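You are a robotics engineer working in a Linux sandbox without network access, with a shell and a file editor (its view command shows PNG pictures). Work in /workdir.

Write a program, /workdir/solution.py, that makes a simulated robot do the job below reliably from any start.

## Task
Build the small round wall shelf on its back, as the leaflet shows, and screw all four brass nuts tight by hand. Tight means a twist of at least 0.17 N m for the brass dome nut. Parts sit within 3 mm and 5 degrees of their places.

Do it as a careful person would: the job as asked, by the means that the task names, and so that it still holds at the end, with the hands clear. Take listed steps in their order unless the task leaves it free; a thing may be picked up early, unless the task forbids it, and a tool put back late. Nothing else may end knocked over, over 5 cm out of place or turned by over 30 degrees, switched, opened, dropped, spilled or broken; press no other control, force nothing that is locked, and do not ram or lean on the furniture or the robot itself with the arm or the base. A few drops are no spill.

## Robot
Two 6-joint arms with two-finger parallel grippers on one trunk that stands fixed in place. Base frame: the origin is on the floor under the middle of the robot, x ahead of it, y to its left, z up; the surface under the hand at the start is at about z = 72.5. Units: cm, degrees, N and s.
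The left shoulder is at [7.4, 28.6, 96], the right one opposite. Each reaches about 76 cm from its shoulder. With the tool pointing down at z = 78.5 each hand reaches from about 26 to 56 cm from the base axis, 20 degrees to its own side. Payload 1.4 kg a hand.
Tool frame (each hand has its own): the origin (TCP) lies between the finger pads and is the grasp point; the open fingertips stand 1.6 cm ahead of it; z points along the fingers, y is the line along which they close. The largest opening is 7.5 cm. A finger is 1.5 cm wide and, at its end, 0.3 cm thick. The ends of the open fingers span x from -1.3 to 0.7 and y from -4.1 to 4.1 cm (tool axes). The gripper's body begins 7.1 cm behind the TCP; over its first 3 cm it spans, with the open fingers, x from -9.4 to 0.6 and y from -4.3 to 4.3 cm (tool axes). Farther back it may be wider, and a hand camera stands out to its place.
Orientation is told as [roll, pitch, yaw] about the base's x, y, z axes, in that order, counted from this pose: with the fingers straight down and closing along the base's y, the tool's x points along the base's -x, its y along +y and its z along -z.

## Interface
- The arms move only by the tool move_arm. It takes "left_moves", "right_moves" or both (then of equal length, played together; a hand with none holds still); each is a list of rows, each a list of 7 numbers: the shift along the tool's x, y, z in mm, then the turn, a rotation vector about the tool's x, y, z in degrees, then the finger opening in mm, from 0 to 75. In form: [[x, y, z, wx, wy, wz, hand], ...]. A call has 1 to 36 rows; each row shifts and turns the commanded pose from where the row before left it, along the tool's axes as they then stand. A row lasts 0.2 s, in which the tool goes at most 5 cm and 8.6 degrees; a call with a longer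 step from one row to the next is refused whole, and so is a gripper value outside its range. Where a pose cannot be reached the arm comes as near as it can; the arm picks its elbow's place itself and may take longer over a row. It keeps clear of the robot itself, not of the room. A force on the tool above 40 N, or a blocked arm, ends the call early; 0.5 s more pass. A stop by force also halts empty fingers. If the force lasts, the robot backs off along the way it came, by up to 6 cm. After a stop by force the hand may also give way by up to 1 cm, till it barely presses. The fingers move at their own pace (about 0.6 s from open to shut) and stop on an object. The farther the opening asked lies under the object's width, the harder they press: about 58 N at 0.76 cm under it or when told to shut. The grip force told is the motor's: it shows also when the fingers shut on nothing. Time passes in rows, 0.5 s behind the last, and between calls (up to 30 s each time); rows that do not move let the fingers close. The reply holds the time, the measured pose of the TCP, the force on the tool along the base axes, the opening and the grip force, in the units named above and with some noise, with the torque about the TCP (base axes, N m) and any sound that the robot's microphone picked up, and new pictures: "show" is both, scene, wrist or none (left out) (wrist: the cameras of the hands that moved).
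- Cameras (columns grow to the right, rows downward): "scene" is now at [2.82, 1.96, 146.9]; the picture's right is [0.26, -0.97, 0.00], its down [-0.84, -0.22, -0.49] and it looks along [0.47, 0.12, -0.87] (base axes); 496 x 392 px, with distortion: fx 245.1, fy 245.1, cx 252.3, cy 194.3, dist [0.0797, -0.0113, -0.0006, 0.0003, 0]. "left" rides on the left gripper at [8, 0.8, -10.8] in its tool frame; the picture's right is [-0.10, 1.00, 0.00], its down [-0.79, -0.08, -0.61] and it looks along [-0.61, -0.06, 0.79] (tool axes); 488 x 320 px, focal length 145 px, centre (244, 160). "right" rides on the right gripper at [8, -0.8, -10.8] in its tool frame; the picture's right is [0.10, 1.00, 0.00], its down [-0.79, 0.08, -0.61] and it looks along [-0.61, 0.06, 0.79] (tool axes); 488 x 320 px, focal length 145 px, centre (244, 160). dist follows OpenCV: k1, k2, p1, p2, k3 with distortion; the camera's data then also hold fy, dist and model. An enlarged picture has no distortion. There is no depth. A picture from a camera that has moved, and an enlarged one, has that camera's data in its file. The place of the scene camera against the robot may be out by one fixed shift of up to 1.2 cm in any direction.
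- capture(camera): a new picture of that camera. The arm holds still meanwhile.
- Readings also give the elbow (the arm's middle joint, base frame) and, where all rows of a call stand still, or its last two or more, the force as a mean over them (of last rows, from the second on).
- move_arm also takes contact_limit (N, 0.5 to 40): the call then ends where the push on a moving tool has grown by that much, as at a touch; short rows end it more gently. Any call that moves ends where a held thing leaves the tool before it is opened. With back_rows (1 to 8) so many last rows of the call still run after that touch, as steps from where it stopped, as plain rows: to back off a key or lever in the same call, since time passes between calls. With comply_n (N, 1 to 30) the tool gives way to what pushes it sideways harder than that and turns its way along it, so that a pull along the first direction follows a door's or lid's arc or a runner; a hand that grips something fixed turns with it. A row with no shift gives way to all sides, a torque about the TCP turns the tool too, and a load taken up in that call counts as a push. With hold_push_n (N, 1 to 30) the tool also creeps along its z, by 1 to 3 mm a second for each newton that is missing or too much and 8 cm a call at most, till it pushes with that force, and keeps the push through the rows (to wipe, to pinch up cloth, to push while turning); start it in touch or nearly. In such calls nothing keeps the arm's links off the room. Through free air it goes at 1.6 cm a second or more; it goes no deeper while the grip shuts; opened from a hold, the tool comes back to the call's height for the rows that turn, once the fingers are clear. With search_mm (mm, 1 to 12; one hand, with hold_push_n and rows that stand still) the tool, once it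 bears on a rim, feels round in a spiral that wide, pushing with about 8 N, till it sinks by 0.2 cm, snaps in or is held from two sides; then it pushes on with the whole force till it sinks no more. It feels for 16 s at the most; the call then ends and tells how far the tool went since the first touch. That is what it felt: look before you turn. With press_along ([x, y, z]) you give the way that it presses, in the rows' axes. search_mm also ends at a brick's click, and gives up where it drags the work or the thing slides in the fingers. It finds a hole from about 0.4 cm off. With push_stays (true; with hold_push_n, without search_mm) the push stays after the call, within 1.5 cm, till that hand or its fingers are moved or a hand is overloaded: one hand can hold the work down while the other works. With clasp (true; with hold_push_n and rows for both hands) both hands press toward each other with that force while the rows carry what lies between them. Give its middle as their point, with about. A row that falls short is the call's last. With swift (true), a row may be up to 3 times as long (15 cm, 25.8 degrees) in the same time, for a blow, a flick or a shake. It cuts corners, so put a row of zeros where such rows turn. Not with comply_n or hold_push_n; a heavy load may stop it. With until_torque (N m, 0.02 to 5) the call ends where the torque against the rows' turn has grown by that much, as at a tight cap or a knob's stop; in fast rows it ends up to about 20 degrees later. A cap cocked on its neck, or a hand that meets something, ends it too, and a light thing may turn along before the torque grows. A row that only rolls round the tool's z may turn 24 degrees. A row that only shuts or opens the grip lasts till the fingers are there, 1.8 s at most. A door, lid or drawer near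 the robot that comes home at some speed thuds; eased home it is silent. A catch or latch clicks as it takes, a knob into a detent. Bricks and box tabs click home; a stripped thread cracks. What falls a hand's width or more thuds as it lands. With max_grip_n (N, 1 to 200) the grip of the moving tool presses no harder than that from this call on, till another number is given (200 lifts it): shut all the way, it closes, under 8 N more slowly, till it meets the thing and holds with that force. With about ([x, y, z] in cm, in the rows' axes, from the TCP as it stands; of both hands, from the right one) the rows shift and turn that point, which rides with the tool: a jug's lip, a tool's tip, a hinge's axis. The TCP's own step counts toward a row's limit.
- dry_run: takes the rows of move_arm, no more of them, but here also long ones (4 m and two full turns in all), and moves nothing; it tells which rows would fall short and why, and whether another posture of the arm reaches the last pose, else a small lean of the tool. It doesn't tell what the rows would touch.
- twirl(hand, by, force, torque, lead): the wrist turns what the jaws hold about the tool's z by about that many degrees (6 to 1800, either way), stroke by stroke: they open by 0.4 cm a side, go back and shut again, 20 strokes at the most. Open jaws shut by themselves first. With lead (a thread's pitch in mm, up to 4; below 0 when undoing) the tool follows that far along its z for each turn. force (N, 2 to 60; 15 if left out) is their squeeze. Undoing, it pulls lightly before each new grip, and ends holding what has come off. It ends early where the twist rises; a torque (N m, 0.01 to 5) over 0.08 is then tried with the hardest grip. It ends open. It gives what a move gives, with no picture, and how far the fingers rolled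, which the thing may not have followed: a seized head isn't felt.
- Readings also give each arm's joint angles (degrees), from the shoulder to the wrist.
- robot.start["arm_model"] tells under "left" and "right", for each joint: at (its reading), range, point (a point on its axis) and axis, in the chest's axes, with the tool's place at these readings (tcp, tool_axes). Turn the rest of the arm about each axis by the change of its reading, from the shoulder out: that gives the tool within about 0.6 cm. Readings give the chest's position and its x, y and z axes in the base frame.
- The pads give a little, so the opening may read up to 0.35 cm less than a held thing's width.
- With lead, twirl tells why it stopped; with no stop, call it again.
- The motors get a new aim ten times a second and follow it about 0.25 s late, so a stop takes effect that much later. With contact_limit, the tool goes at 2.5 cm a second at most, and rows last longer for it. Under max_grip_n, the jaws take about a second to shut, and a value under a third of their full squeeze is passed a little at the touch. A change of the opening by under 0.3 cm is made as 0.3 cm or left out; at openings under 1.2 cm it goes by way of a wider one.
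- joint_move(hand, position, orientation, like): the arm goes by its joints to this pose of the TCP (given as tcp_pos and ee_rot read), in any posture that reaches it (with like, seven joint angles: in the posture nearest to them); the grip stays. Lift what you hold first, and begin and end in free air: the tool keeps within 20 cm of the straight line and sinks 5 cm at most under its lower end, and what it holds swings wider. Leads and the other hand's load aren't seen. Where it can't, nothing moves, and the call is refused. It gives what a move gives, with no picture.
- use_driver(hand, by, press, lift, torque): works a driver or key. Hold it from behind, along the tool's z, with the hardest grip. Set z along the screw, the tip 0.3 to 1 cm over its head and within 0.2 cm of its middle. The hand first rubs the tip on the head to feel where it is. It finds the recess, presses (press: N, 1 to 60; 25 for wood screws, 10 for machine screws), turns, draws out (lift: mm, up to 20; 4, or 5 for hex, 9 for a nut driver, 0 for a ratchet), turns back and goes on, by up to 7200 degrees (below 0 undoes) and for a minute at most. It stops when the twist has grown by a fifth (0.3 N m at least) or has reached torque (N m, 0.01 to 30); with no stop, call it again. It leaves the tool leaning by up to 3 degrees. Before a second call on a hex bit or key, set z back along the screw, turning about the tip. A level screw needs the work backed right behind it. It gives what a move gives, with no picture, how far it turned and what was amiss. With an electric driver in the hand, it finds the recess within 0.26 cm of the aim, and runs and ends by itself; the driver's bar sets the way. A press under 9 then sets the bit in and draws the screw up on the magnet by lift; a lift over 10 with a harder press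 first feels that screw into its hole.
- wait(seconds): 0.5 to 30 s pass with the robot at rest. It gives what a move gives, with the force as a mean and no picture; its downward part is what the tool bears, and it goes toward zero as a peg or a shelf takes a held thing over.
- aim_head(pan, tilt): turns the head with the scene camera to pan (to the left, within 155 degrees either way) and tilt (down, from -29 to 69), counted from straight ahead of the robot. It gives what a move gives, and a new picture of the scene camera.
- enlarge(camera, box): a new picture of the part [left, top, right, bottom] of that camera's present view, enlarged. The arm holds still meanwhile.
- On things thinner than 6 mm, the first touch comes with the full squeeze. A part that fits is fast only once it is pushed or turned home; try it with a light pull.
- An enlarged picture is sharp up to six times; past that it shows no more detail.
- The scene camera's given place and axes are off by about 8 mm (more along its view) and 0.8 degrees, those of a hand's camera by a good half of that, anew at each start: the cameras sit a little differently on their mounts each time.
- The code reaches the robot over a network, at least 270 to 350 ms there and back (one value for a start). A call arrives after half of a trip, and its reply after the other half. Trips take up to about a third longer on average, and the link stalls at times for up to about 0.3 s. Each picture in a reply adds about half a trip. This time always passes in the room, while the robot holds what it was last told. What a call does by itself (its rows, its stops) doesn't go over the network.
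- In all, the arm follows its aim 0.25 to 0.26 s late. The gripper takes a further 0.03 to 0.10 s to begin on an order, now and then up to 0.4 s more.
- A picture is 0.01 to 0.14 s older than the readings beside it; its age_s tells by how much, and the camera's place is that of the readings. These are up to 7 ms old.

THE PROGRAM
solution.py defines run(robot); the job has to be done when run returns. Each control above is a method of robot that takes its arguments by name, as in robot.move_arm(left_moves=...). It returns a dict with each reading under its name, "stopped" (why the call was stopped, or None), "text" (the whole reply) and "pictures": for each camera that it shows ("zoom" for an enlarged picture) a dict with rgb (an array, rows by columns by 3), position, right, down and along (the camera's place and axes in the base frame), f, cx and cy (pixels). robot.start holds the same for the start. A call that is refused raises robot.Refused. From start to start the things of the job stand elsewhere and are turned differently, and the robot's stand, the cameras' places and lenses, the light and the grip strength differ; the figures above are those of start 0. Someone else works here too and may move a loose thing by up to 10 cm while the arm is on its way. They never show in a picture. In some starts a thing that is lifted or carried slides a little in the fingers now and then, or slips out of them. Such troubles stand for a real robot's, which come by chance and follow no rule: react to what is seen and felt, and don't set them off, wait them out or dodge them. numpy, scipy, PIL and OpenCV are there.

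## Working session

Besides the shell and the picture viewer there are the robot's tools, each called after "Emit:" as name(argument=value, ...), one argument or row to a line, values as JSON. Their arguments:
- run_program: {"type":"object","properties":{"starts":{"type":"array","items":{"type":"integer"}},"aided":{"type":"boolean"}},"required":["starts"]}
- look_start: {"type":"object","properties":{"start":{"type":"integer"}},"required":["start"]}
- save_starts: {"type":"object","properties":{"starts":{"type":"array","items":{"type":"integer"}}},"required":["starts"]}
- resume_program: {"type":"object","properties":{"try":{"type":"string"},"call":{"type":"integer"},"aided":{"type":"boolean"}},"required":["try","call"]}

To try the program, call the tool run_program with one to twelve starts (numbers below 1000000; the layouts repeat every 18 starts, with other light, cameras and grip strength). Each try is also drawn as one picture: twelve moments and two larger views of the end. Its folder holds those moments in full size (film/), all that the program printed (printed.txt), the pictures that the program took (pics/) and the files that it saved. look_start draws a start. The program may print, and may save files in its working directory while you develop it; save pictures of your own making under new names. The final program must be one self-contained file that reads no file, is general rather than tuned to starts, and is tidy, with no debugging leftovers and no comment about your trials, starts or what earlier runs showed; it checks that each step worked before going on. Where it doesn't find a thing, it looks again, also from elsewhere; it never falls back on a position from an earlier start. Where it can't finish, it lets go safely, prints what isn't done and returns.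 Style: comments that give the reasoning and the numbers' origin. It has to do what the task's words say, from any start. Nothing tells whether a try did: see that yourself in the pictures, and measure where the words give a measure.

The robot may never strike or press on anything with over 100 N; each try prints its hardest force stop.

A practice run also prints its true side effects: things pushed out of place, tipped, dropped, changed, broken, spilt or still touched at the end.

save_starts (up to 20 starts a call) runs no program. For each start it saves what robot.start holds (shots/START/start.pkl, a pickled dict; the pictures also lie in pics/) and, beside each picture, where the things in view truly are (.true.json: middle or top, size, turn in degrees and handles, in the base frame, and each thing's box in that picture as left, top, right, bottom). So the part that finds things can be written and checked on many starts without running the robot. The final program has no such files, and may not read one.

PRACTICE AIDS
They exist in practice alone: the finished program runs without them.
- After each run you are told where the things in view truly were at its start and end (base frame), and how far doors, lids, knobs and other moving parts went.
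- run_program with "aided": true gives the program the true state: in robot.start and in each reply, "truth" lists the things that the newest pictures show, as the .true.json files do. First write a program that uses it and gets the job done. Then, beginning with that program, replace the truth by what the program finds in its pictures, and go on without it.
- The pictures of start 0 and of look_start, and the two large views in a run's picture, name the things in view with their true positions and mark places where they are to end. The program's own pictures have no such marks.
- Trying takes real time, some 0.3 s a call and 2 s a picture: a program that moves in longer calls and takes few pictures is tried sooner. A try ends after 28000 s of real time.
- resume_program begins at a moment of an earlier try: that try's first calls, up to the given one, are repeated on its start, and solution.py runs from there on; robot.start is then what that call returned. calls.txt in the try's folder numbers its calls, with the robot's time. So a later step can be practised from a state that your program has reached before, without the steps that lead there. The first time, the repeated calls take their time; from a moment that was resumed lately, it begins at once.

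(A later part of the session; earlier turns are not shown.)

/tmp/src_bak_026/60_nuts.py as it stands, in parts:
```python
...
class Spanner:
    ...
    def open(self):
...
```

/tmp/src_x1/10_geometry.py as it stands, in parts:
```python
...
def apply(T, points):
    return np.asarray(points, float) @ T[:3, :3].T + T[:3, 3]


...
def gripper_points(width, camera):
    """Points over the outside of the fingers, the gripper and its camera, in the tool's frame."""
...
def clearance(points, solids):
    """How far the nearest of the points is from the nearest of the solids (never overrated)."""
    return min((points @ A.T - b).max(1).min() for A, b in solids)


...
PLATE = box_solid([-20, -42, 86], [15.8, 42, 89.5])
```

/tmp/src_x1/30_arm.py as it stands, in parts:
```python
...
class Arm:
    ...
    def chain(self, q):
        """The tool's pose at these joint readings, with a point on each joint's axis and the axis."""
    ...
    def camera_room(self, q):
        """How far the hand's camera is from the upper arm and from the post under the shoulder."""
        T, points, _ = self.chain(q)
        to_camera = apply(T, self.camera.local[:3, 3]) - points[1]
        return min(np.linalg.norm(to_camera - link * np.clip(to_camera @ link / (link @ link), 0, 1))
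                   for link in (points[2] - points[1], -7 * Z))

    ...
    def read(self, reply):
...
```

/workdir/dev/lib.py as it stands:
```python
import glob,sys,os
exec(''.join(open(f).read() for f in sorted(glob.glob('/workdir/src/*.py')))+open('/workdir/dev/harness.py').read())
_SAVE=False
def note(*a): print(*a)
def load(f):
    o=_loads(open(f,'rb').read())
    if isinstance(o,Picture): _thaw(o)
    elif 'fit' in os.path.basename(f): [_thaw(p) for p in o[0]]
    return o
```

```bash
cd /workdir && grep "X variant" runs/029_start38/notes.txt | cut -c1-150
```

```text
[507 804s 1178] X variant 0 from 0.42 to 0.81 [53.82  2.93]
[523 823s 1213] X variant 1 from 0.34 to 1.39 [53.83  2.93]
[545 863s 1301] X variant 2 from 0.26 to 0.82 [53.86  2.94]
[578 910s 1375] X variant 3 from 0.62 to 1.34 [53.87  2.96]
[586 918s 1391] X variant 0 from 0.62 to 0.84 [53.88  2.97]
[601 940s 1432] X variant 1 from 0.63 to 0.84 [53.89  2.97]
[622 979s 1515] X variant 2 from 0.32 to 0.83 [53.91  2.97]
[630 995s 1555] X variant 3 from 0.43 to 0.85 [53.92  2.97]
[638 1003s 1576] X variant 0 from 0.56 to 0.85 [53.93  2.97]
[653 1024s 1631] X variant 1 from 0.22 to 0.86 [53.95  2.98]
[667 1056s 1700] X variant 2 from 0.68 to 0.85 [53.98  2.97]
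[675 1072s 1738] X variant 3 from 0.45 to 0.86 [54.    2.97]
[683 1080s 1759] X variant 0 from 0.58 to 0.85 [54.01  2.97]
[698 1102s 1809] X variant 1 from 0.73 to 0.85 [54.01  2.97]
[712 1133s 1878] X variant 2 from 0.56 to 0.86 [54.07  2.99]
[720 1151s 1919] X variant 3 from 0.52 to 0.85 [54.09  2.99]
[728 1159s 1941] X variant 0 from 0.32 to 0.86 [54.1   2.99]
[741 1178s 1986] X variant 1 from 0.49 to 0.85 [54.11  2.99]
[799 1264s 2129] X variant 2 from 0.95 to 0.78 [54.19  3.01]
[807 1281s 2171] X variant 3 from 0.41 to 0.87 [54.24  3.02]
[815 1289s 2199] X variant 0 from 0.57 to 0.89 [54.25  3.02]
[827 1307s 2251] X variant 1 from 0.47 to 0.89 [54.25  3.02]
[842 1339s 2349] X variant 2 from 0.72 to 0.87 [54.3   3.01]
[850 1357s 2396] X variant 3 from 0.20 to 0.88 [54.36  3.01]
[858 1365s 2422] X variant 0 from 0.15 to 0.86 [54.38  3.  ]
[876 1390s 2496] X variant 1 from 0.33 to 0.87 [54.39  3.01]
[892 1424s 2600] X variant 2 from 0.17 to 0.85 [54.43  3.01]
[900 1441s 2653] X variant 3 from 0.57 to 0.88 [54.44  3.01]
```

```bash
cd /workdir && ls -la --time-style=full-iso runs/028_start39/{calls.log,notes.txt,film.png} runs/029_start38/{calls.log,film.png} /tmp/m36.txt /tmp/m52.txt | cut -c30-; head -2 runs/028_start39/notes.txt | cut -c1-100; tail -1 runs/029_start38/notes.txt | cut -c1-60;  grep "^\[135[0-9]\|^\[136" runs/028_start39/notes.txt | cut -c1-200 | grep -v fit1; cat > /tmp/t1.py <<'EOF'
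exec(open('/workdir/dev/lib.py').read())
import re
j,_=load('/workdir/runs/027_start39/ck1131.pkl')
for f in sorted(glob.glob('/workdir/runs/02[6-9]*/notes.txt')):
    for l in open(f):
        if "robot's body" in l:
            q=np.array(l.rsplit('[',1)[1].rstrip(']\n').split(),float); a=j.left if 'left hand' in l else j.right
            T=a.chain(q)[0]; c=apply(T,a.camera.local[:3,3]); _,P,_=a.chain(q)
            print(f[14:25],a.side,q,'cam',c,'room %.1f'%a.camera_room(q),'plate %.1f'%clearance(apply(T,gripper_points(3,a.camera.local)),[PLATE]),'wrist',P[3],re.search('short by \S+',l)[0])
EOF
python3 /tmp/t1.py
```

```text
016 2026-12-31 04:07:08.663451390 +0000 /tmp/m36.txt
648 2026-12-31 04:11:42.331462932 +0000 /tmp/m52.txt
888 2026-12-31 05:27:28.131900837 +0000 runs/028_start39/calls.log
122 1970-01-01 00:00:00.000000000 +0000 runs/028_start39/film.png
847 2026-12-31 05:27:28.135654667 +0000 runs/028_start39/notes.txt
230 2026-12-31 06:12:59.135769856 +0000 runs/029_start38/calls.log
243 1970-01-01 00:00:00.000000000 +0000 runs/029_start38/film.png
[1131 2137s 4097] RESUMED 2.18
[1132 2137s 4098] fit1132_001 0.0s 0.89/62 | [-0.03  0.06 -0.03 -0.08  0.06  0.  ]
[900 1441s 2653] X variant 3 from 0.57 to 0.88 [54.44  3.01]
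[1350 2418s 4804] X up hand 63.7 Mz -0.07 F [-3.4, -1.1, -1.0] w 4.78 lag [ 0.   -0.23  0.38 -0.63  0.11  0.92] TRUE yaw -162.0 z 87.0 tilt 0 hoop [-92.0, -91.0, -90.0]
[1350 2418s 4806] stances right (1, 1) {20: (30, 57, 90), 25: (23, 57, 105), 30: (23, 57, 120), 35: (26, 57, 120), 40: (28, 57, 120), 45: (30, 57, 120)}
[1351 2418s 4808] loose n0.91(30.7,-35.0)
[1351 2418s 4808] travel right [-57.7  19.   82.   77.   90.  -17. ] room 2.0
[1353 2431s 4814] travel right [-12.05   6.09 142.27  19.1   96.56  26.24] room 2.5
[1355 2434s 4817] loose n0.91(30.9,-35.4)
[1355 2434s 4817] identify nut 0.87 tilt 0 [ 30.84 -35.27  74.  ] [ 0. -0.  1.]
[1355 2434s 4818] direct right yaw -12 lean 20 cost 19 [ 30.84 -35.27  74.  ] room 0.97 [-12.92  14.79 151.22  -5.43  89.07  -3.1 ]
[1355 2434s 4818] travel right [-12.9    8.3  149.91   2.28  89.07  -3.09] room 4.3
[1356 2440s 4821] STOPPED None ["right hand out of reach, approached as far as the arm can: row 15 (row 15: the arm would meet the robot's body; short by 1.1 cm and 0.0 degrees)"] [-12.75   6.27 149.2
[1357 2441s 4822] travel right [-12.9    8.3  149.91   2.28  89.07  -3.09] room 4.2
[1358 2445s 4824] STOPPED None ["right hand out of reach, approached as far as the arm can: row 13 (row 13: the arm would meet the robot's body; short by 1.2 cm and 0.0 degrees)"] [-13.51   5.84 149.1
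[1359 2446s 4825] travel right [-12.9    8.3  149.91   2.28  89.07  -3.09] room 4.2
[1360 2449s 4827] STOPPED None ["right hand out of reach, approached as far as the arm can: row 13 (row 13: the arm would meet the robot's body; short by 1.2 cm and 0.0 degrees)"] [-13.5    5.9  149.2
[1361 2450s 4828] Traceback (most recent call last):
028_start39 right [-12.75   6.27 149.2    6.53  89.39  -2.7 ] cam [ 19.67 -34.77  85.6 ] room 13.0 plate 0.9 wrist [ 26.   -34.54 102.43] short by 1.1
028_start39 right [-13.51   5.84 149.18   6.91  88.9   -3.95] cam [ 19.59 -35.13  85.73] room 13.0 plate 0.8 wrist [ 25.9  -34.8  102.58] short by 1.2
028_start39 right [-13.5    5.9  149.21   7.31  88.91  -3.71] cam [ 19.45 -35.05  85.75] room 12.8 plate 0.7 wrist [ 25.89 -34.8  102.55] short by 1.2/tmp/t1.py:9: SyntaxWarning: invalid escape sequence '\S'
  print(f[14:25],a.side,q,'cam',c,'room %.1f'%a.camera_room(q),'plate %.1f'%clearance(apply(T,gripper_points(3,a.camera.local)),[PLATE]),'wrist',P[3],re.search('short by \S+',l)[0])
```

```bash
cd /workdir && for s in 36 37 38 39 40 41 42 45 47 50 51 52; do echo "== $s (layout $((s%18))) $(tail -1 /tmp/m$s.txt | cut -c1-100)"; sed -n '/^the front hoop/,/^the near left nut/p' /tmp/m$s.txt | grep "relay\|direct\|TROUBLE" | tail -n +3 | sed 's/  */ /g' | cut -c1-250; done
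```

```text
== 36 (layout 0) LEFT [] least camera room 99
 relay right yaw -1 lean 15 cost 7 to [ 33.33 -15.84 73.4 ] [ 0.23 0.12 -0.97] set-down 1 room 1.37 [ 27.36 23.89 133.43 4.25 89.64 -0.67] pick [ 49. -30.5 73.97] room 1.75 [-1.16 43.37 98.14 20.28 89.58 -1.05] spots [0, 2, 2, 3, 4, 4, 5, 6]
 direct left yaw -59 lean 20 cost 0 [ 33.33 -15.84 74.02] room 1.22 [62.42 60.89 65.21 28.98 91.98 4.11]
 relay right yaw -1 lean 15 cost 7 to [ 33.33 -15.84 73.4 ] [ 0.23 0.12 -0.97] set-down 1 room 1.37 [ 27.36 23.89 133.43 4.25 89.64 -0.67] pick [ 56. -30.5 73.97] room 2.22 [-0.93 56.97 71.77 33.12 89.61 -0.92] spots [0, 2, 2, 3, 4, 4, 5, 6]
 direct left yaw -59 lean 20 cost 0 [ 33.33 -15.84 74.02] room 1.22 [62.42 60.89 65.21 28.98 91.98 4.11]
== 37 (layout 1) LEFT [] least camera room 99
 relay right yaw -7 lean 20 cost 12 to [ 35.73 -19.38 73.4 ] [ 0.32 0.12 -0.94] set-down 0 room 1.61 [ 19.66 25.16 133.37 1.6 89.25 -1.07] pick [ 54. -35.5 73.97] room 1.68 [-6.39 52.26 82.83 25.28 89.34 -0.96] spots [8, 9, 10, 13, 14, 14, 18, 19]
 direct left yaw -59 lean 30 cost 0 [ 35.73 -19.38 74.02] room 1.60 [58.22 65.31 60.39 26.24 89.3 0.74]
 relay right yaw -4 lean 25 cost 20 to [ 35.73 -19.38 73.4 ] [ 0.4 0.14 -0.91] set-down 0 room 1.80 [ 19.67 23.02 138.99 -6.91 89.26 -1.06] pick [ 60.7 -33.7 73.97] room 1.60 [-3.75 62.46 63.88 29.1 89.34 -0.98] spots [9, 10, 15, 18, 19, 19, 23, 24]
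 direct left yaw -59 lean 30 cost 5 [ 35.73 -19.38 74.02] room 1.60 [58.22 65.31 60.39 26.24 89.3 0.74]
== 38 (layout 2) LEFT [] least camera room 99
 relay right yaw -7 lean 20 cost 13 to [ 36.71 -20.24 73.4 ] [ 0.33 0.1 -0.94] set-down 0 room 1.61 [ 18.96 26.7 131.09 4.43 90.07 -1.89] pick [ 54. -35.5 73.97] room 1.68 [-5.27 52.63 82.48 27.37 90.03 -2. ] spots [9, 11, 11, 14, 15, 15, 19, 20]
 direct left yaw -59 lean 30 cost 0 [ 36.71 -20.24 74.02] room 1.60 [57. 66. 58.33 28.11 87.49 0.64]
 relay right yaw -5 lean 20 cost 18 to [ 36.71 -20.24 73.4 ] [ 0.33 0.1 -0.94] set-down 0 room 1.61 [ 18.96 26.7 131.09 4.43 90.07 -1.89] pick [ 58.7 -34.7 73.97] room 1.70 [-3.93 63.24 61.61 37.75 90. -2.09] spots [11, 12, 16, 19, 20, 20, 24, 25]
 direct left yaw -59 lean 30 cost 5 [ 36.71 -20.24 74.02] room 1.60 [57. 66. 58.33 28.11 87.49 0.64]
== 39 (layout 3) LEFT [] least camera room 99
 relay right yaw -13 lean 10 cost 26 to [ 29.07 -21.34 73.4 ] [ 0.14 0.1 -0.98] set-down 12 room 1.27 [ 21.11 19.6 141.52 9.16 86.57 -16.38] pick [ 30. -35.5 73.97] room 1.09 [-13.25 20.01 141.27 8.86 89.01 -2.61] spots [3, 6, 6, 8, 9, 10, 11, 15]
 direct left yaw -66 lean 25 cost 2 [ 29.07 -21.34 74.02] room 1.10 [67.39 64.6 59.6 29.5 89.52 -4.69]
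 direct right yaw -7 lean 25 cost 0 [ 51. -35.5 73.97] room 1.78 [ -7.32 42.39 103.17 9.74 89.02 -2.53]
== 40 (layout 4) LEFT [] least camera room 99
 direct left yaw -70 lean 45 cost 23 [ 27.8 -31.3 73.97] room 0.85 [68.86 75.09 48.79 13.1 89.27 -2.96]
 relay right yaw 63 lean -10 cost 100 to [ 34.28 -16.52 73.4 ] [-0.16 -0.07 -0.98] set-down 33 room 0.74 [22.84 51.18 91.52 53.25 89. -2.23] pick [ 21. -25.2 73.97] room 0.52 [ 28.03 25.01 141.34 27.26 94.51 -33.86] spots [23, 25, 29, 33, 40, 42, 43,
 direct left yaw -29 lean 25 cost 16 [ 34.28 -16.52 74.02] room 0.77 [ 59. 66.39 57.47 36.5 102.4 26.27]
== 41 (layout 5) LEFT [] least camera room 99
 direct left yaw -69 lean 35 cost 8 [ 26.4 -24.4 73.97] room 1.33 [69.15 63.88 65.04 18.15 87.61 -0.52]
 relay right yaw -1 lean 15 cost 13 to [ 28.75 -15.12 73.4 ] [ 0.17 0.19 -0.97] set-down 10 room 1.37 [ 34.57 17.03 144.73 -2.08 86.88 -13.9 ] pick [ 51. -30.5 73.97] room 2.22 [-1.02 44.81 95.39 19.66 90.39 -1.02] spots [-2, 0, 1, 1, 2, 3, 3, 4]
 direct left yaw -63 lean 20 cost 0 [ 28.75 -15.12 74.02] room 1.12 [63.09 58.9 70.19 33.04 87.64 -0.44]
== 42 (layout 6) LEFT [] least camera room 99
 relay right yaw 6 lean 15 cost 11 to [ 35.48 -16.81 73.4 ] [ 0.24 0.11 -0.97] set-down 0 room 1.44 [ 23.38 29.29 125.26 10.7 88.81 1.53] pick [ 47.2 -25.4 73.97] room 0.87 [ 5.75 43.77 98.81 22.87 88.88 1.65] spots [3, 5, 5, 7, 9, 10, 12, 12]
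 direct left yaw -58 lean 25 cost 2 [ 35.48 -16.81 74.02] room 1.54 [58.01 63.06 62.55 28.28 90.63 -1.05]
 relay right yaw -1 lean 25 cost 10 to [ 35.46 -14.41 73.4 ] [ 0.37 0.2 -0.91] set-down 0 room 1.71 [ 27.13 25.9 134.19 -4.97 88.88 1.53] pick [ 61. -30.5 73.97] room 1.78 [-1.19 63.29 62.8 29.51 88.99 1.61] spots [3, 5, 5, 7, 9, 10, 13, 14]
 direct left yaw -56 lean 20 cost 0 [ 35.46 -14.41 74.02] room 1.46 [56.65 63.02 61.53 34.34 90.63 -1.06]
== 45 (layout 9) LEFT [] least camera room 99
 direct left yaw -65 lean 45 cost 15 [ 33.9 -28.9 73.97] room 1.08 [65.5 70.89 55.48 6.97 90.69 -1.01]
 relay right yaw -6 lean 15 cost 15 to [ 30.98 -19.4 73.4 ] [ 0.2 0.16 -0.97] set-down 5 room 1.37 [ 22.49 20.87 139.96 4.01 83.99 -16.18] pick [ 56. -35.5 73.97] room 2.22 [-6.78 60.26 66.64 37.78 87.92 -1.79] spots [5, 8, 10, 10, 11, 15, 16, 19]
 direct left yaw -63 lean 25 cost 2 [ 30.98 -19.4 74.02] room 1.54 [64.01 61.97 64.5 26.78 90.6 -1.04]
== 47 (layout 11) LEFT [] least camera room 99
 direct right yaw -37 lean 25 cost 14 [ 32. -40.5 73.97] room 1.09 [-17.85 19.27 146.76 -10.94 96.46 16.83]
 direct right yaw -64 lean 10 cost 20 [ 27.5 -37.4 73.97] room 1.38 [-19.41 18.83 144.08 8.76 95.51 43.58]
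== 50 (layout 14) LEFT [] least camera room 99
 relay right yaw -14 lean 15 cost 34 to [ 29.36 -26.62 73.4 ] [ 0.16 0.21 -0.97] set-down 13 room 1.37 [ 11.87 21.12 140.39 10.2 79.4 -43.92] pick [ 49. -40.5 73.97] room 1.49 [-10.59 53.54 81.9 33.25 89.78 -0.98] spots [20, 21, 22, 23, 25, 27, 28, 3
 direct left yaw -68 lean 35 cost 7 [ 29.36 -26.62 74.02] room 1.35 [64.84 65.22 61.26 18.1 86.94 -3.64]
 direct right yaw -12 lean 25 cost 0 [ 56. -40.5 73.97] room 1.34 [-9.01 59.59 71.77 27.33 90.12 -1.43]
== 51 (layout 15) LEFT [] least camera room 99
 relay right yaw 50 lean 0 cost 130 to [ 33.45 -20.81 73.4 ] [ 0. 0. -1.] set-down 19 room 1.03 [ 16.14 36.62 113.91 30.34 90.42 -0.96] pick [ 21. -37. 73.97] room 0.22 [-12.5 15.05 152.3 13.19 91.03 -61.83] spots [39, 42, 67, 74, 76, 77, 80, 90]
 direct left yaw -32 lean 35 cost 29 [ 33.45 -20.81 74.02] room 0.62 [ 64.33 66.36 58.71 22.65 107.77 32.26]
 direct right yaw -42 lean 20 cost 9 [ 32. -35.5 73.97] room 1.23 [-11.37 21.26 141.05 0.86 100.45 30.77]
== 52 (layout 16) LEFT [] least camera room 99
 direct left yaw -65 lean 35 cost 13 [ 32. -25.5 73.97] room 0.87 [64.82 70.17 52.4 23.34 91.12 3.28]
 relay right yaw 345 lean -35 cost 131 to [ 43.04 -25.91 73.4 ] [-0.23 0.6 -0.77] set-down 52 room 1.54 [-11.63 64.76 75.51 62.85 58.45 45.6 ] pick [ 17.84 -20.3 73.72] room 0.22 [ 16.02 42.1 129.14 37.46 74.19 22.02] spots [-10, -10, -9, -8, -8, -8,
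 relay right yaw 6 lean 15 cost 26 to [ 35.86 -11.5 73.4 ] [ 0.26 0.01 -0.97] set-down 15 room 1.25 [ 34.53 31.58 119.7 12.97 98.56 27.8 ] pick [ 43.04 -25.91 74.02] room 2.51 [ 8.31 34.26 115.23 12.61 90.83 -2.39] spots [4, 5, 6, 8, 10, 11, 16, 17]
 direct left yaw -39 lean 15 cost 7 [ 35.86 -11.5 74.02] room 0.89 [54.31 63.17 61.09 42.28 94.7 18.04]
```

```bash
cd /workdir; ls; wc -l src/*.py; cat src/10_geometry.py
```

```text
dev
pics
runs
shots
solution.py
src
start0
   337 src/10_geometry.py
   366 src/20_vision.py
   378 src/30_arm.py
   301 src/40_cell.py
   272 src/45_small.py
   411 src/50_job.py
   117 src/60_nuts.py
   122 src/70_run.py
  2304 total
"""Builds the small round wall shelf: two planks, four spacers, the front hoop, four nuts.

The holes are only 1.5 mm wider than the rods, while the arms are soft and their
readings are out by millimetres and degrees. So every fit is steered by sight:
edge models of the parts are fitted to enlarged pictures, which gives the parts'
places and the hands' true poses, and the joints are then nudged into line.

Units are cm and degrees. Poses are 4 x 4 matrices in the base frame. A twist is a
shift (cm) and a turn (radians) about a pose's own origin, along the base's axes.
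"""
import itertools

import cv2
import numpy as np
from scipy.spatial.transform import Rotation

X, Y, Z = np.eye(3)
DEG = np.pi / 180


class Trouble(Exception):
    """A step that cannot be finished."""


class Dropped(Trouble):
    """What a hand held has left it."""


def best_first(options, surcharge):
    """Yields (cost, option) pairs, cheapest first, working out the slow `surcharge` only as needed.

    An infinite surcharge rules an option out.
    """
    ready = []
    for cost, option in sorted(options, key=lambda pair: pair[0]):
        while ready and ready[0][0] <= cost:
            yield ready.pop(0)
        extra = surcharge(option)
        if extra < np.inf:
            ready = sorted([*ready, (cost + extra, option)], key=lambda pair: pair[0])
    yield from ready


def cheapest(options, surcharge):
    return next(best_first(options, surcharge), (np.inf, None))


# ---------------------------------------------------------------- poses

def unit(v):
    return v / np.maximum(np.linalg.norm(v, axis=-1, keepdims=True), 1e-9)


def turn(vector):
    """The rotation matrix of a rotation vector in radians."""
    return cv2.Rodrigues(np.asarray(vector, float))[0]


def turn_vector(R):
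    return Rotation.from_matrix(R).as_rotvec()


def pose(position=(0, 0, 0), R=np.eye(3)):
    T = np.eye(4)
    T[:3, :3], T[:3, 3] = R, position
    return T


def inverse(T):
    return pose(-T[:3, :3].T @ T[:3, 3], T[:3, :3].T)


def apply(T, points):
    return np.asarray(points, float) @ T[:3, :3].T + T[:3, 3]


def twisted(T, twist):
    return pose(T[:3, 3] + twist[:3], turn(twist[3:]) @ T[:3, :3])


def twist_between(start, end):
    return np.r_[end[:3, 3] - start[:3, 3], turn_vector(end[:3, :3] @ start[:3, :3].T)]


def shifted(T, shift):
    return pose(T[:3, 3] + shift, T[:3, :3])


def heading(T):
    """The direction of a pose's x axis seen from above, in degrees."""
    return np.arctan2(T[1, 0], T[0, 0]) / DEG


def wrapped(degrees):
    return (degrees + 180) % 360 - 180


def upright(position, yaw=0.0):
    return pose(position, turn(Z * yaw * DEG))


def spread(shift, angle):
    """The covariance of a twist with these deviations (cm, degrees; one or three of each)."""
    return np.diag(np.r_[np.ones(3) * shift, np.ones(3) * angle * DEG] ** 2)


def sliding(shift, angle):
    """The covariance of a thing that may slide and turn on its level support."""
    return spread([shift, shift, 1e-3], [1e-3, 1e-3, angle])


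FINGERS_DOWN = np.diag([-1.0, 1.0, -1.0])


def hand_axes(yaw, lean):
    """Tool axes with the fingers leaning `lean` degrees from straight down toward `yaw`.

    The lean is about the closing line, so the pads stay upright and so does what they hold.
    """
    return turn(Z * yaw * DEG) @ turn(-Y * lean * DEG) @ FINGERS_DOWN


# ---------------------------------------------------------------- the parts' shapes
# Sizes as measured in pictures from many sides. A part's origin is the middle of its underside.

RING_OUTER, RING_INNER, HOOP_THICK = 15.44, 14.59, 0.82
BAR_X, BAR_HALF = (5.0, -7.0), 0.76             # the long bar and the short bar
ROD_Y, ROD_RADIUS, ROD_TOP = (11.2, 9.4), 0.29, 13.6
HOLE_RADIUS = 0.375
PLANK_HALF, PLANK_THICK, PLANK_HIGH = (13.1, 11.9), 1.39, 10.0
SPACER_RADIUS, SPACER_HIGH, SPACER_BORE = 0.805, 1.0, 0.355
NUT_RADIUS, NUT_SIDE, NUT_HIGH = 1.24, 1.24, 1.7
BOARD_HALF, BOARD_THICK = (17.0, 47.0), 0.9
BOARD_OFFSET = 4.0                              # from the back hoop's middle to the board's, toward the front hoop
FRONT_HOOP_REST = 1.77                          # height of the blocks under the front hoop
# The blocks on the board, as (x, y, half length, half width, height): they hold the planks and bear the front hoop.
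BLOCKS = ([(x, y + gap, 1.2, 0.5, 2.18) for x in (-6, 6) for y in (-25, -31.5) for gap in (-1.3, 1.3)]
          + [(x, y, 1.15, 1.15, FRONT_HOOP_REST) for x in BAR_X for y in (24, 36)])
# Edges are rounded, so parts touch up to 1 mm outside their outlines. These are the heights, as
# pictures give them, at which a part rests on its seat and at which it meets a rod's tip.
PLANK_SEAT, SPACER_SEAT, FRONT_SEAT, NUT_SEAT = np.cumsum([0.97, PLANK_HIGH, SPACER_HIGH, HOOP_THICK])
ROD_TIP = ROD_TOP + 0.1
PLANK_WEIGHT, HOOP_WEIGHT = (1.7, 1.55), 1.7    # N, from how far the wrist sags under each
TABLE_Z = 72.5                                  # from the robot's description
RODS = [(bar, side) for bar in (0, 1) for side in (-1, 1)]


def rod_foot(rod):
    bar, side = rod
    return np.array([BAR_X[bar], side * ROD_Y[bar], 0.0])


SAMPLE = 0.2    # spacing of the points along a modelled edge


def straight_edge(a, b, face_1, face_2, trim=0.12):
    """Edge points as rows of (point, tangent, one face's normal, the other's).

    A normal's length is its face's width: a face too thin to resolve blurs the edge.
    """
    a, b = np.asarray(a, float), np.asarray(b, float)
    length = np.linalg.norm(b - a)
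    along = np.linspace(trim, length - trim, max(2, int(length / SAMPLE)))
    points = a + along[:, None] * unit(b - a)
    return np.stack(np.broadcast_arrays(points, unit(b - a), face_1, face_2), 1)


def round_edge(centre, radius, face_1, face_2):
    """A level circular edge; each face's normal is given as (outward, upward)."""
    count = max(28, int(2 * np.pi * radius / SAMPLE))
    angle = (np.arange(count) + 0.5) * 2 * np.pi / count
    out = np.stack([np.cos(angle), np.sin(angle), 0 * angle], 1)
    return np.stack([centre + radius * out, np.cross(Z, out),
                     face_1[0] * out + face_1[1] * Z, face_2[0] * out + face_2[1] * Z], 1)


def box_edges(low, high):
    size, edges = np.subtract(high, low), []
    for k in range(3):
        i, j = (k + 1) % 3, (k + 2) % 3
        for side_i in (0, 1):
            for side_j in (0, 1):
                a = low + np.eye(3)[i] * size[i] * side_i + np.eye(3)[j] * size[j] * side_j
                edges.append(straight_edge(a, a + np.eye(3)[k] * size[k],
                                           np.eye(3)[i] * (2 * side_i - 1) * size[j],
                                           np.eye(3)[j] * (2 * side_j - 1) * size[i]))
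    return edges


def box_solid(low, high, inset=0.03):
    """A convex solid as planes (A, b) with A p <= b inside; the inset spares its own edges."""
    return np.r_[np.eye(3), -np.eye(3)], np.r_[high, np.negative(low)] - inset


def post_solid(foot, radius, height):
    angle = np.arange(12) * np.pi / 6
    A = np.r_[np.stack([np.cos(angle), np.sin(angle), 0 * angle], 1), [Z, -Z]]
    return A, A @ foot + np.r_[np.full(12, 0.93 * radius), height - 0.03, -0.03]


def placed(solid, T):
    A = solid[0] @ T[:3, :3].T
    return A, solid[1] + A @ T[:3, 3]


class Shape:
    """Fixed edges, the solids that hide things, upright cylinders (foot, radius, height) and the holes' mouths."""

    def __init__(self, edges, solids=(), posts=(), holes=((0, 0, 0),), ring=False):
        self.edges, self.solids, self.posts, self.holes, self.ring = np.concatenate(edges), solids, posts, holes, ring

    def edges_from(self, eye):
        """All edges as seen from a point: a cylinder's outline moves with the eye."""
        edges = [self.edges]
        for foot, radius, height in self.posts:
            to_eye = (eye - foot) * [1, 1, 0]
            near = min(radius / max(np.linalg.norm(to_eye), 1e-3), 1.0)
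            to_eye = unit(to_eye)
            for side in (-1, 1):
                a = foot + radius * (near * to_eye + side * np.sqrt(1 - near ** 2) * np.cross(Z, to_eye))
                edges.append(straight_edge(a, a + height * Z, 4 * radius * to_eye, -to_eye))
        return np.concatenate(edges)


def hoop_shape(holes):
    wide, edges, solids = RING_OUTER - RING_INNER, [], []
    for z, up in ((HOOP_THICK, wide), (0, -wide)):
        edges.append(round_edge(z * Z, RING_OUTER, (0, up), (HOOP_THICK, 0)))
        inner = round_edge(z * Z, RING_INNER, (0, up), (-HOOP_THICK, 0))
        edges.append(inner[np.abs(inner[:, 0, :1] - BAR_X).min(1) > BAR_HALF + 0.2])
    for x in BAR_X:
        half = np.sqrt(RING_INNER ** 2 - (abs(x) + BAR_HALF) ** 2)
        low, high = np.array([x - BAR_HALF, -half, 0]), np.array([x + BAR_HALF, half, HOOP_THICK])
        edges += box_edges(low, high)[4:8]      # the four that run along the bar
        solids.append(box_solid(low, high))
    if holes:
        edges += [round_edge(rod_foot(rod) + HOOP_THICK * Z, HOLE_RADIUS, (0, 1), (0, 1)) for rod in RODS]
    return Shape(edges, solids, holes=[rod_foot(rod) for rod in RODS], ring=True)


def rod_shape(rod):
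    foot = rod_foot(rod) + HOOP_THICK * Z
    height = ROD_TOP - HOOP_THICK
    return Shape([round_edge(foot + (height - 0.06) * Z, ROD_RADIUS - 0.03, (0, 1), (0, 1))],
                 [post_solid(foot, ROD_RADIUS, height - 0.06)], [(foot, ROD_RADIUS, height)])


def plank_shape(bar):
    """The plank runs along its own y, as it does on the hoop."""
    high = np.array([PLANK_THICK / 2, PLANK_HALF[bar], PLANK_HIGH])
    low = high * [-1, -1, 0]
    holes = [side * ROD_Y[bar] * Y for side in (-1, 1)]
    rims = [round_edge(hole + PLANK_HIGH * Z, HOLE_RADIUS, (0, 1), (0, 1)) for hole in holes]
    return Shape(box_edges(low, high) + rims, [box_solid(low, high)], holes=holes)


def spacer_shape():
    wall, foot, edges = SPACER_RADIUS - SPACER_BORE, np.zeros(3), []
    for centre, up in ((SPACER_HIGH * Z, 1), (foot, -1)):
        edges += [round_edge(centre, SPACER_RADIUS, (0, up * wall), (SPACER_HIGH, 0)),
                  round_edge(centre, SPACER_BORE, (0, up), (0, up))]
    return Shape(edges, [post_solid(foot, SPACER_RADIUS, SPACER_HIGH)], [(foot, SPACER_RADIUS, SPACER_HIGH)])


def nut_shape():
    """The nut's twelve flats are taken as round; its dome only hides things."""
    foot = np.zeros(3)
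    return Shape([round_edge(NUT_SIDE * Z, NUT_RADIUS, (0.3, 0.95), (NUT_SIDE, 0)),
                  round_edge(foot, NUT_RADIUS, (0, -1), (NUT_SIDE, 0))],
                 [post_solid(foot, NUT_RADIUS, NUT_SIDE), post_solid(foot, 0.8, NUT_HIGH - 0.08)],
                 [(foot, NUT_RADIUS, NUT_SIDE)])


# The small parts: shape, radius and height of the side that the fingers hold.
SMALL = {"spacer": (spacer_shape(), SPACER_RADIUS, SPACER_HIGH), "nut": (nut_shape(), NUT_RADIUS, NUT_SIDE)}


def blocks_shape():
    corners = [(np.array([x - dx, y - dy, 0]), np.array([x + dx, y + dy, height])) for x, y, dx, dy, height in BLOCKS]
    return Shape([edge for box in corners for edge in box_edges(*box)], [box_solid(*box) for box in corners])


def board_shape():
    """The job board; its origin is the middle of its top face."""
    high = np.r_[BOARD_HALF, 0.0]
    return Shape(box_edges(-high - BOARD_THICK * Z, high), [box_solid(-high - BOARD_THICK * Z, high)])


# A finger's outline as its hand camera sees it: (tool x, distance out from the pad, tool z).
FINGER = np.array([[0.6, 0, 1.65], [-0.44, 0, 1.68], [-1.68, 0, 0.4], [-3.7, 0.08, -2.8],
                   [0.6, 0.3, 1.57], [0.58, 0.78, -1.04], [0.56, 2.16, -4.3]])
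FINGER_LINES = ((0, 1), (1, 2), (2, 3), (4, 5), (5, 6), (0, 4))
FINGERTIP = 1.65    # how far the fingers reach past the TCP


def fingers_shape(width):
    corners = [(FINGER + Y * width / 2) * [1, side, 1] for side in (-1, 1)]
    toward_camera = np.array([3.0, 0, -4.0])
    return Shape([straight_edge(c[a], c[b], toward_camera, toward_camera, 0.08)
                  for c in corners for a, b in FINGER_LINES])


def gripper_solids(width):
    """The fingers, the gripper's body and its motor, a little oversize, in the tool's frame."""
    solids = [box_solid([-9.6, -6.6, -11.5], [0.9, 6.6, -6.0]), box_solid([-8, -3.6, -22], [-0.8, 3.6, -11])]
    for side in (-1, 1):
        for z_low, z_high, thick, flare in ((-1.0, 1.85, 0.95, 0.18), (-7.0, -1.0, 0.95, 0.43)):
            A = np.array([X, Z, -Z, -side * Y, [0, side, flare], [-1, 0, 0.62]])
            solids.append((A, np.array([0.72, z_high, -z_low, 0.06 - width / 2,
                                        width / 2 + thick - flare, 2.05])))
    return solids


TIP_POINTS = 16     # so many of the gripper's points belong to the fingers' ends, and come first


def gripper_points(width, camera):
    """Points over the outside of the fingers, the gripper and its camera, in the tool's frame."""
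    tip = [[0.6, 0.3, 1.65], [-0.45, 0.3, 1.65], [0.6, 0, 1.65], [-0.45, 0, 1.65], [0.6, 0.55, 0.3],
           [-1.7, 0.55, 0.4], [0.6, 0.8, -1], [-2.6, 0.8, -1]]
    root = [[0.6, 1.5, -2.7], [-3.7, 1.5, -2.8], [0.6, 2.2, -4.3], [-3, 2.2, -4.3], [-6, 2.2, -4.3],
            [0.6, 2.2, -6], [-4, 2.2, -6], [-8.5, 2.2, -6]]
    fingers = [(np.array(part) + Y * width / 2) * [1, side, 1] for part in (tip, root) for side in (-1, 1)]
    body = [[x, y, z] for x in (-9.4, -7, -4.4, -2, 0.6) for y in np.linspace(-5, 5, 9) for z in (-7.1, -9, -11)]
    motor = [[-4.4 + 3.6 * np.cos(a), 3.6 * np.sin(a), z] for a in np.arange(8) * np.pi / 4 for z in (-14, -19, -24)]
    cube = [apply(camera, [x, y, z]) for x in (-1.4, 0, 1.4) for y in (-1.4, 0, 1.4) for z in (-2.6, -1.2, 0.2)]
    bracket = np.linspace([0, 0, -16], apply(camera, -1.2 * Z), 5)
    return np.concatenate([*fingers, body, motor, cube, bracket])


def clearance(points, solids):
    """How far the nearest of the points is from the nearest of the solids (never overrated)."""
    return min((points @ A.T - b).max(1).min() for A, b in solids)


# The plate that carries both arms, as the head camera shows it.
PLATE = box_solid([-20, -42, 86], [15.8, 42, 89.5])
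```

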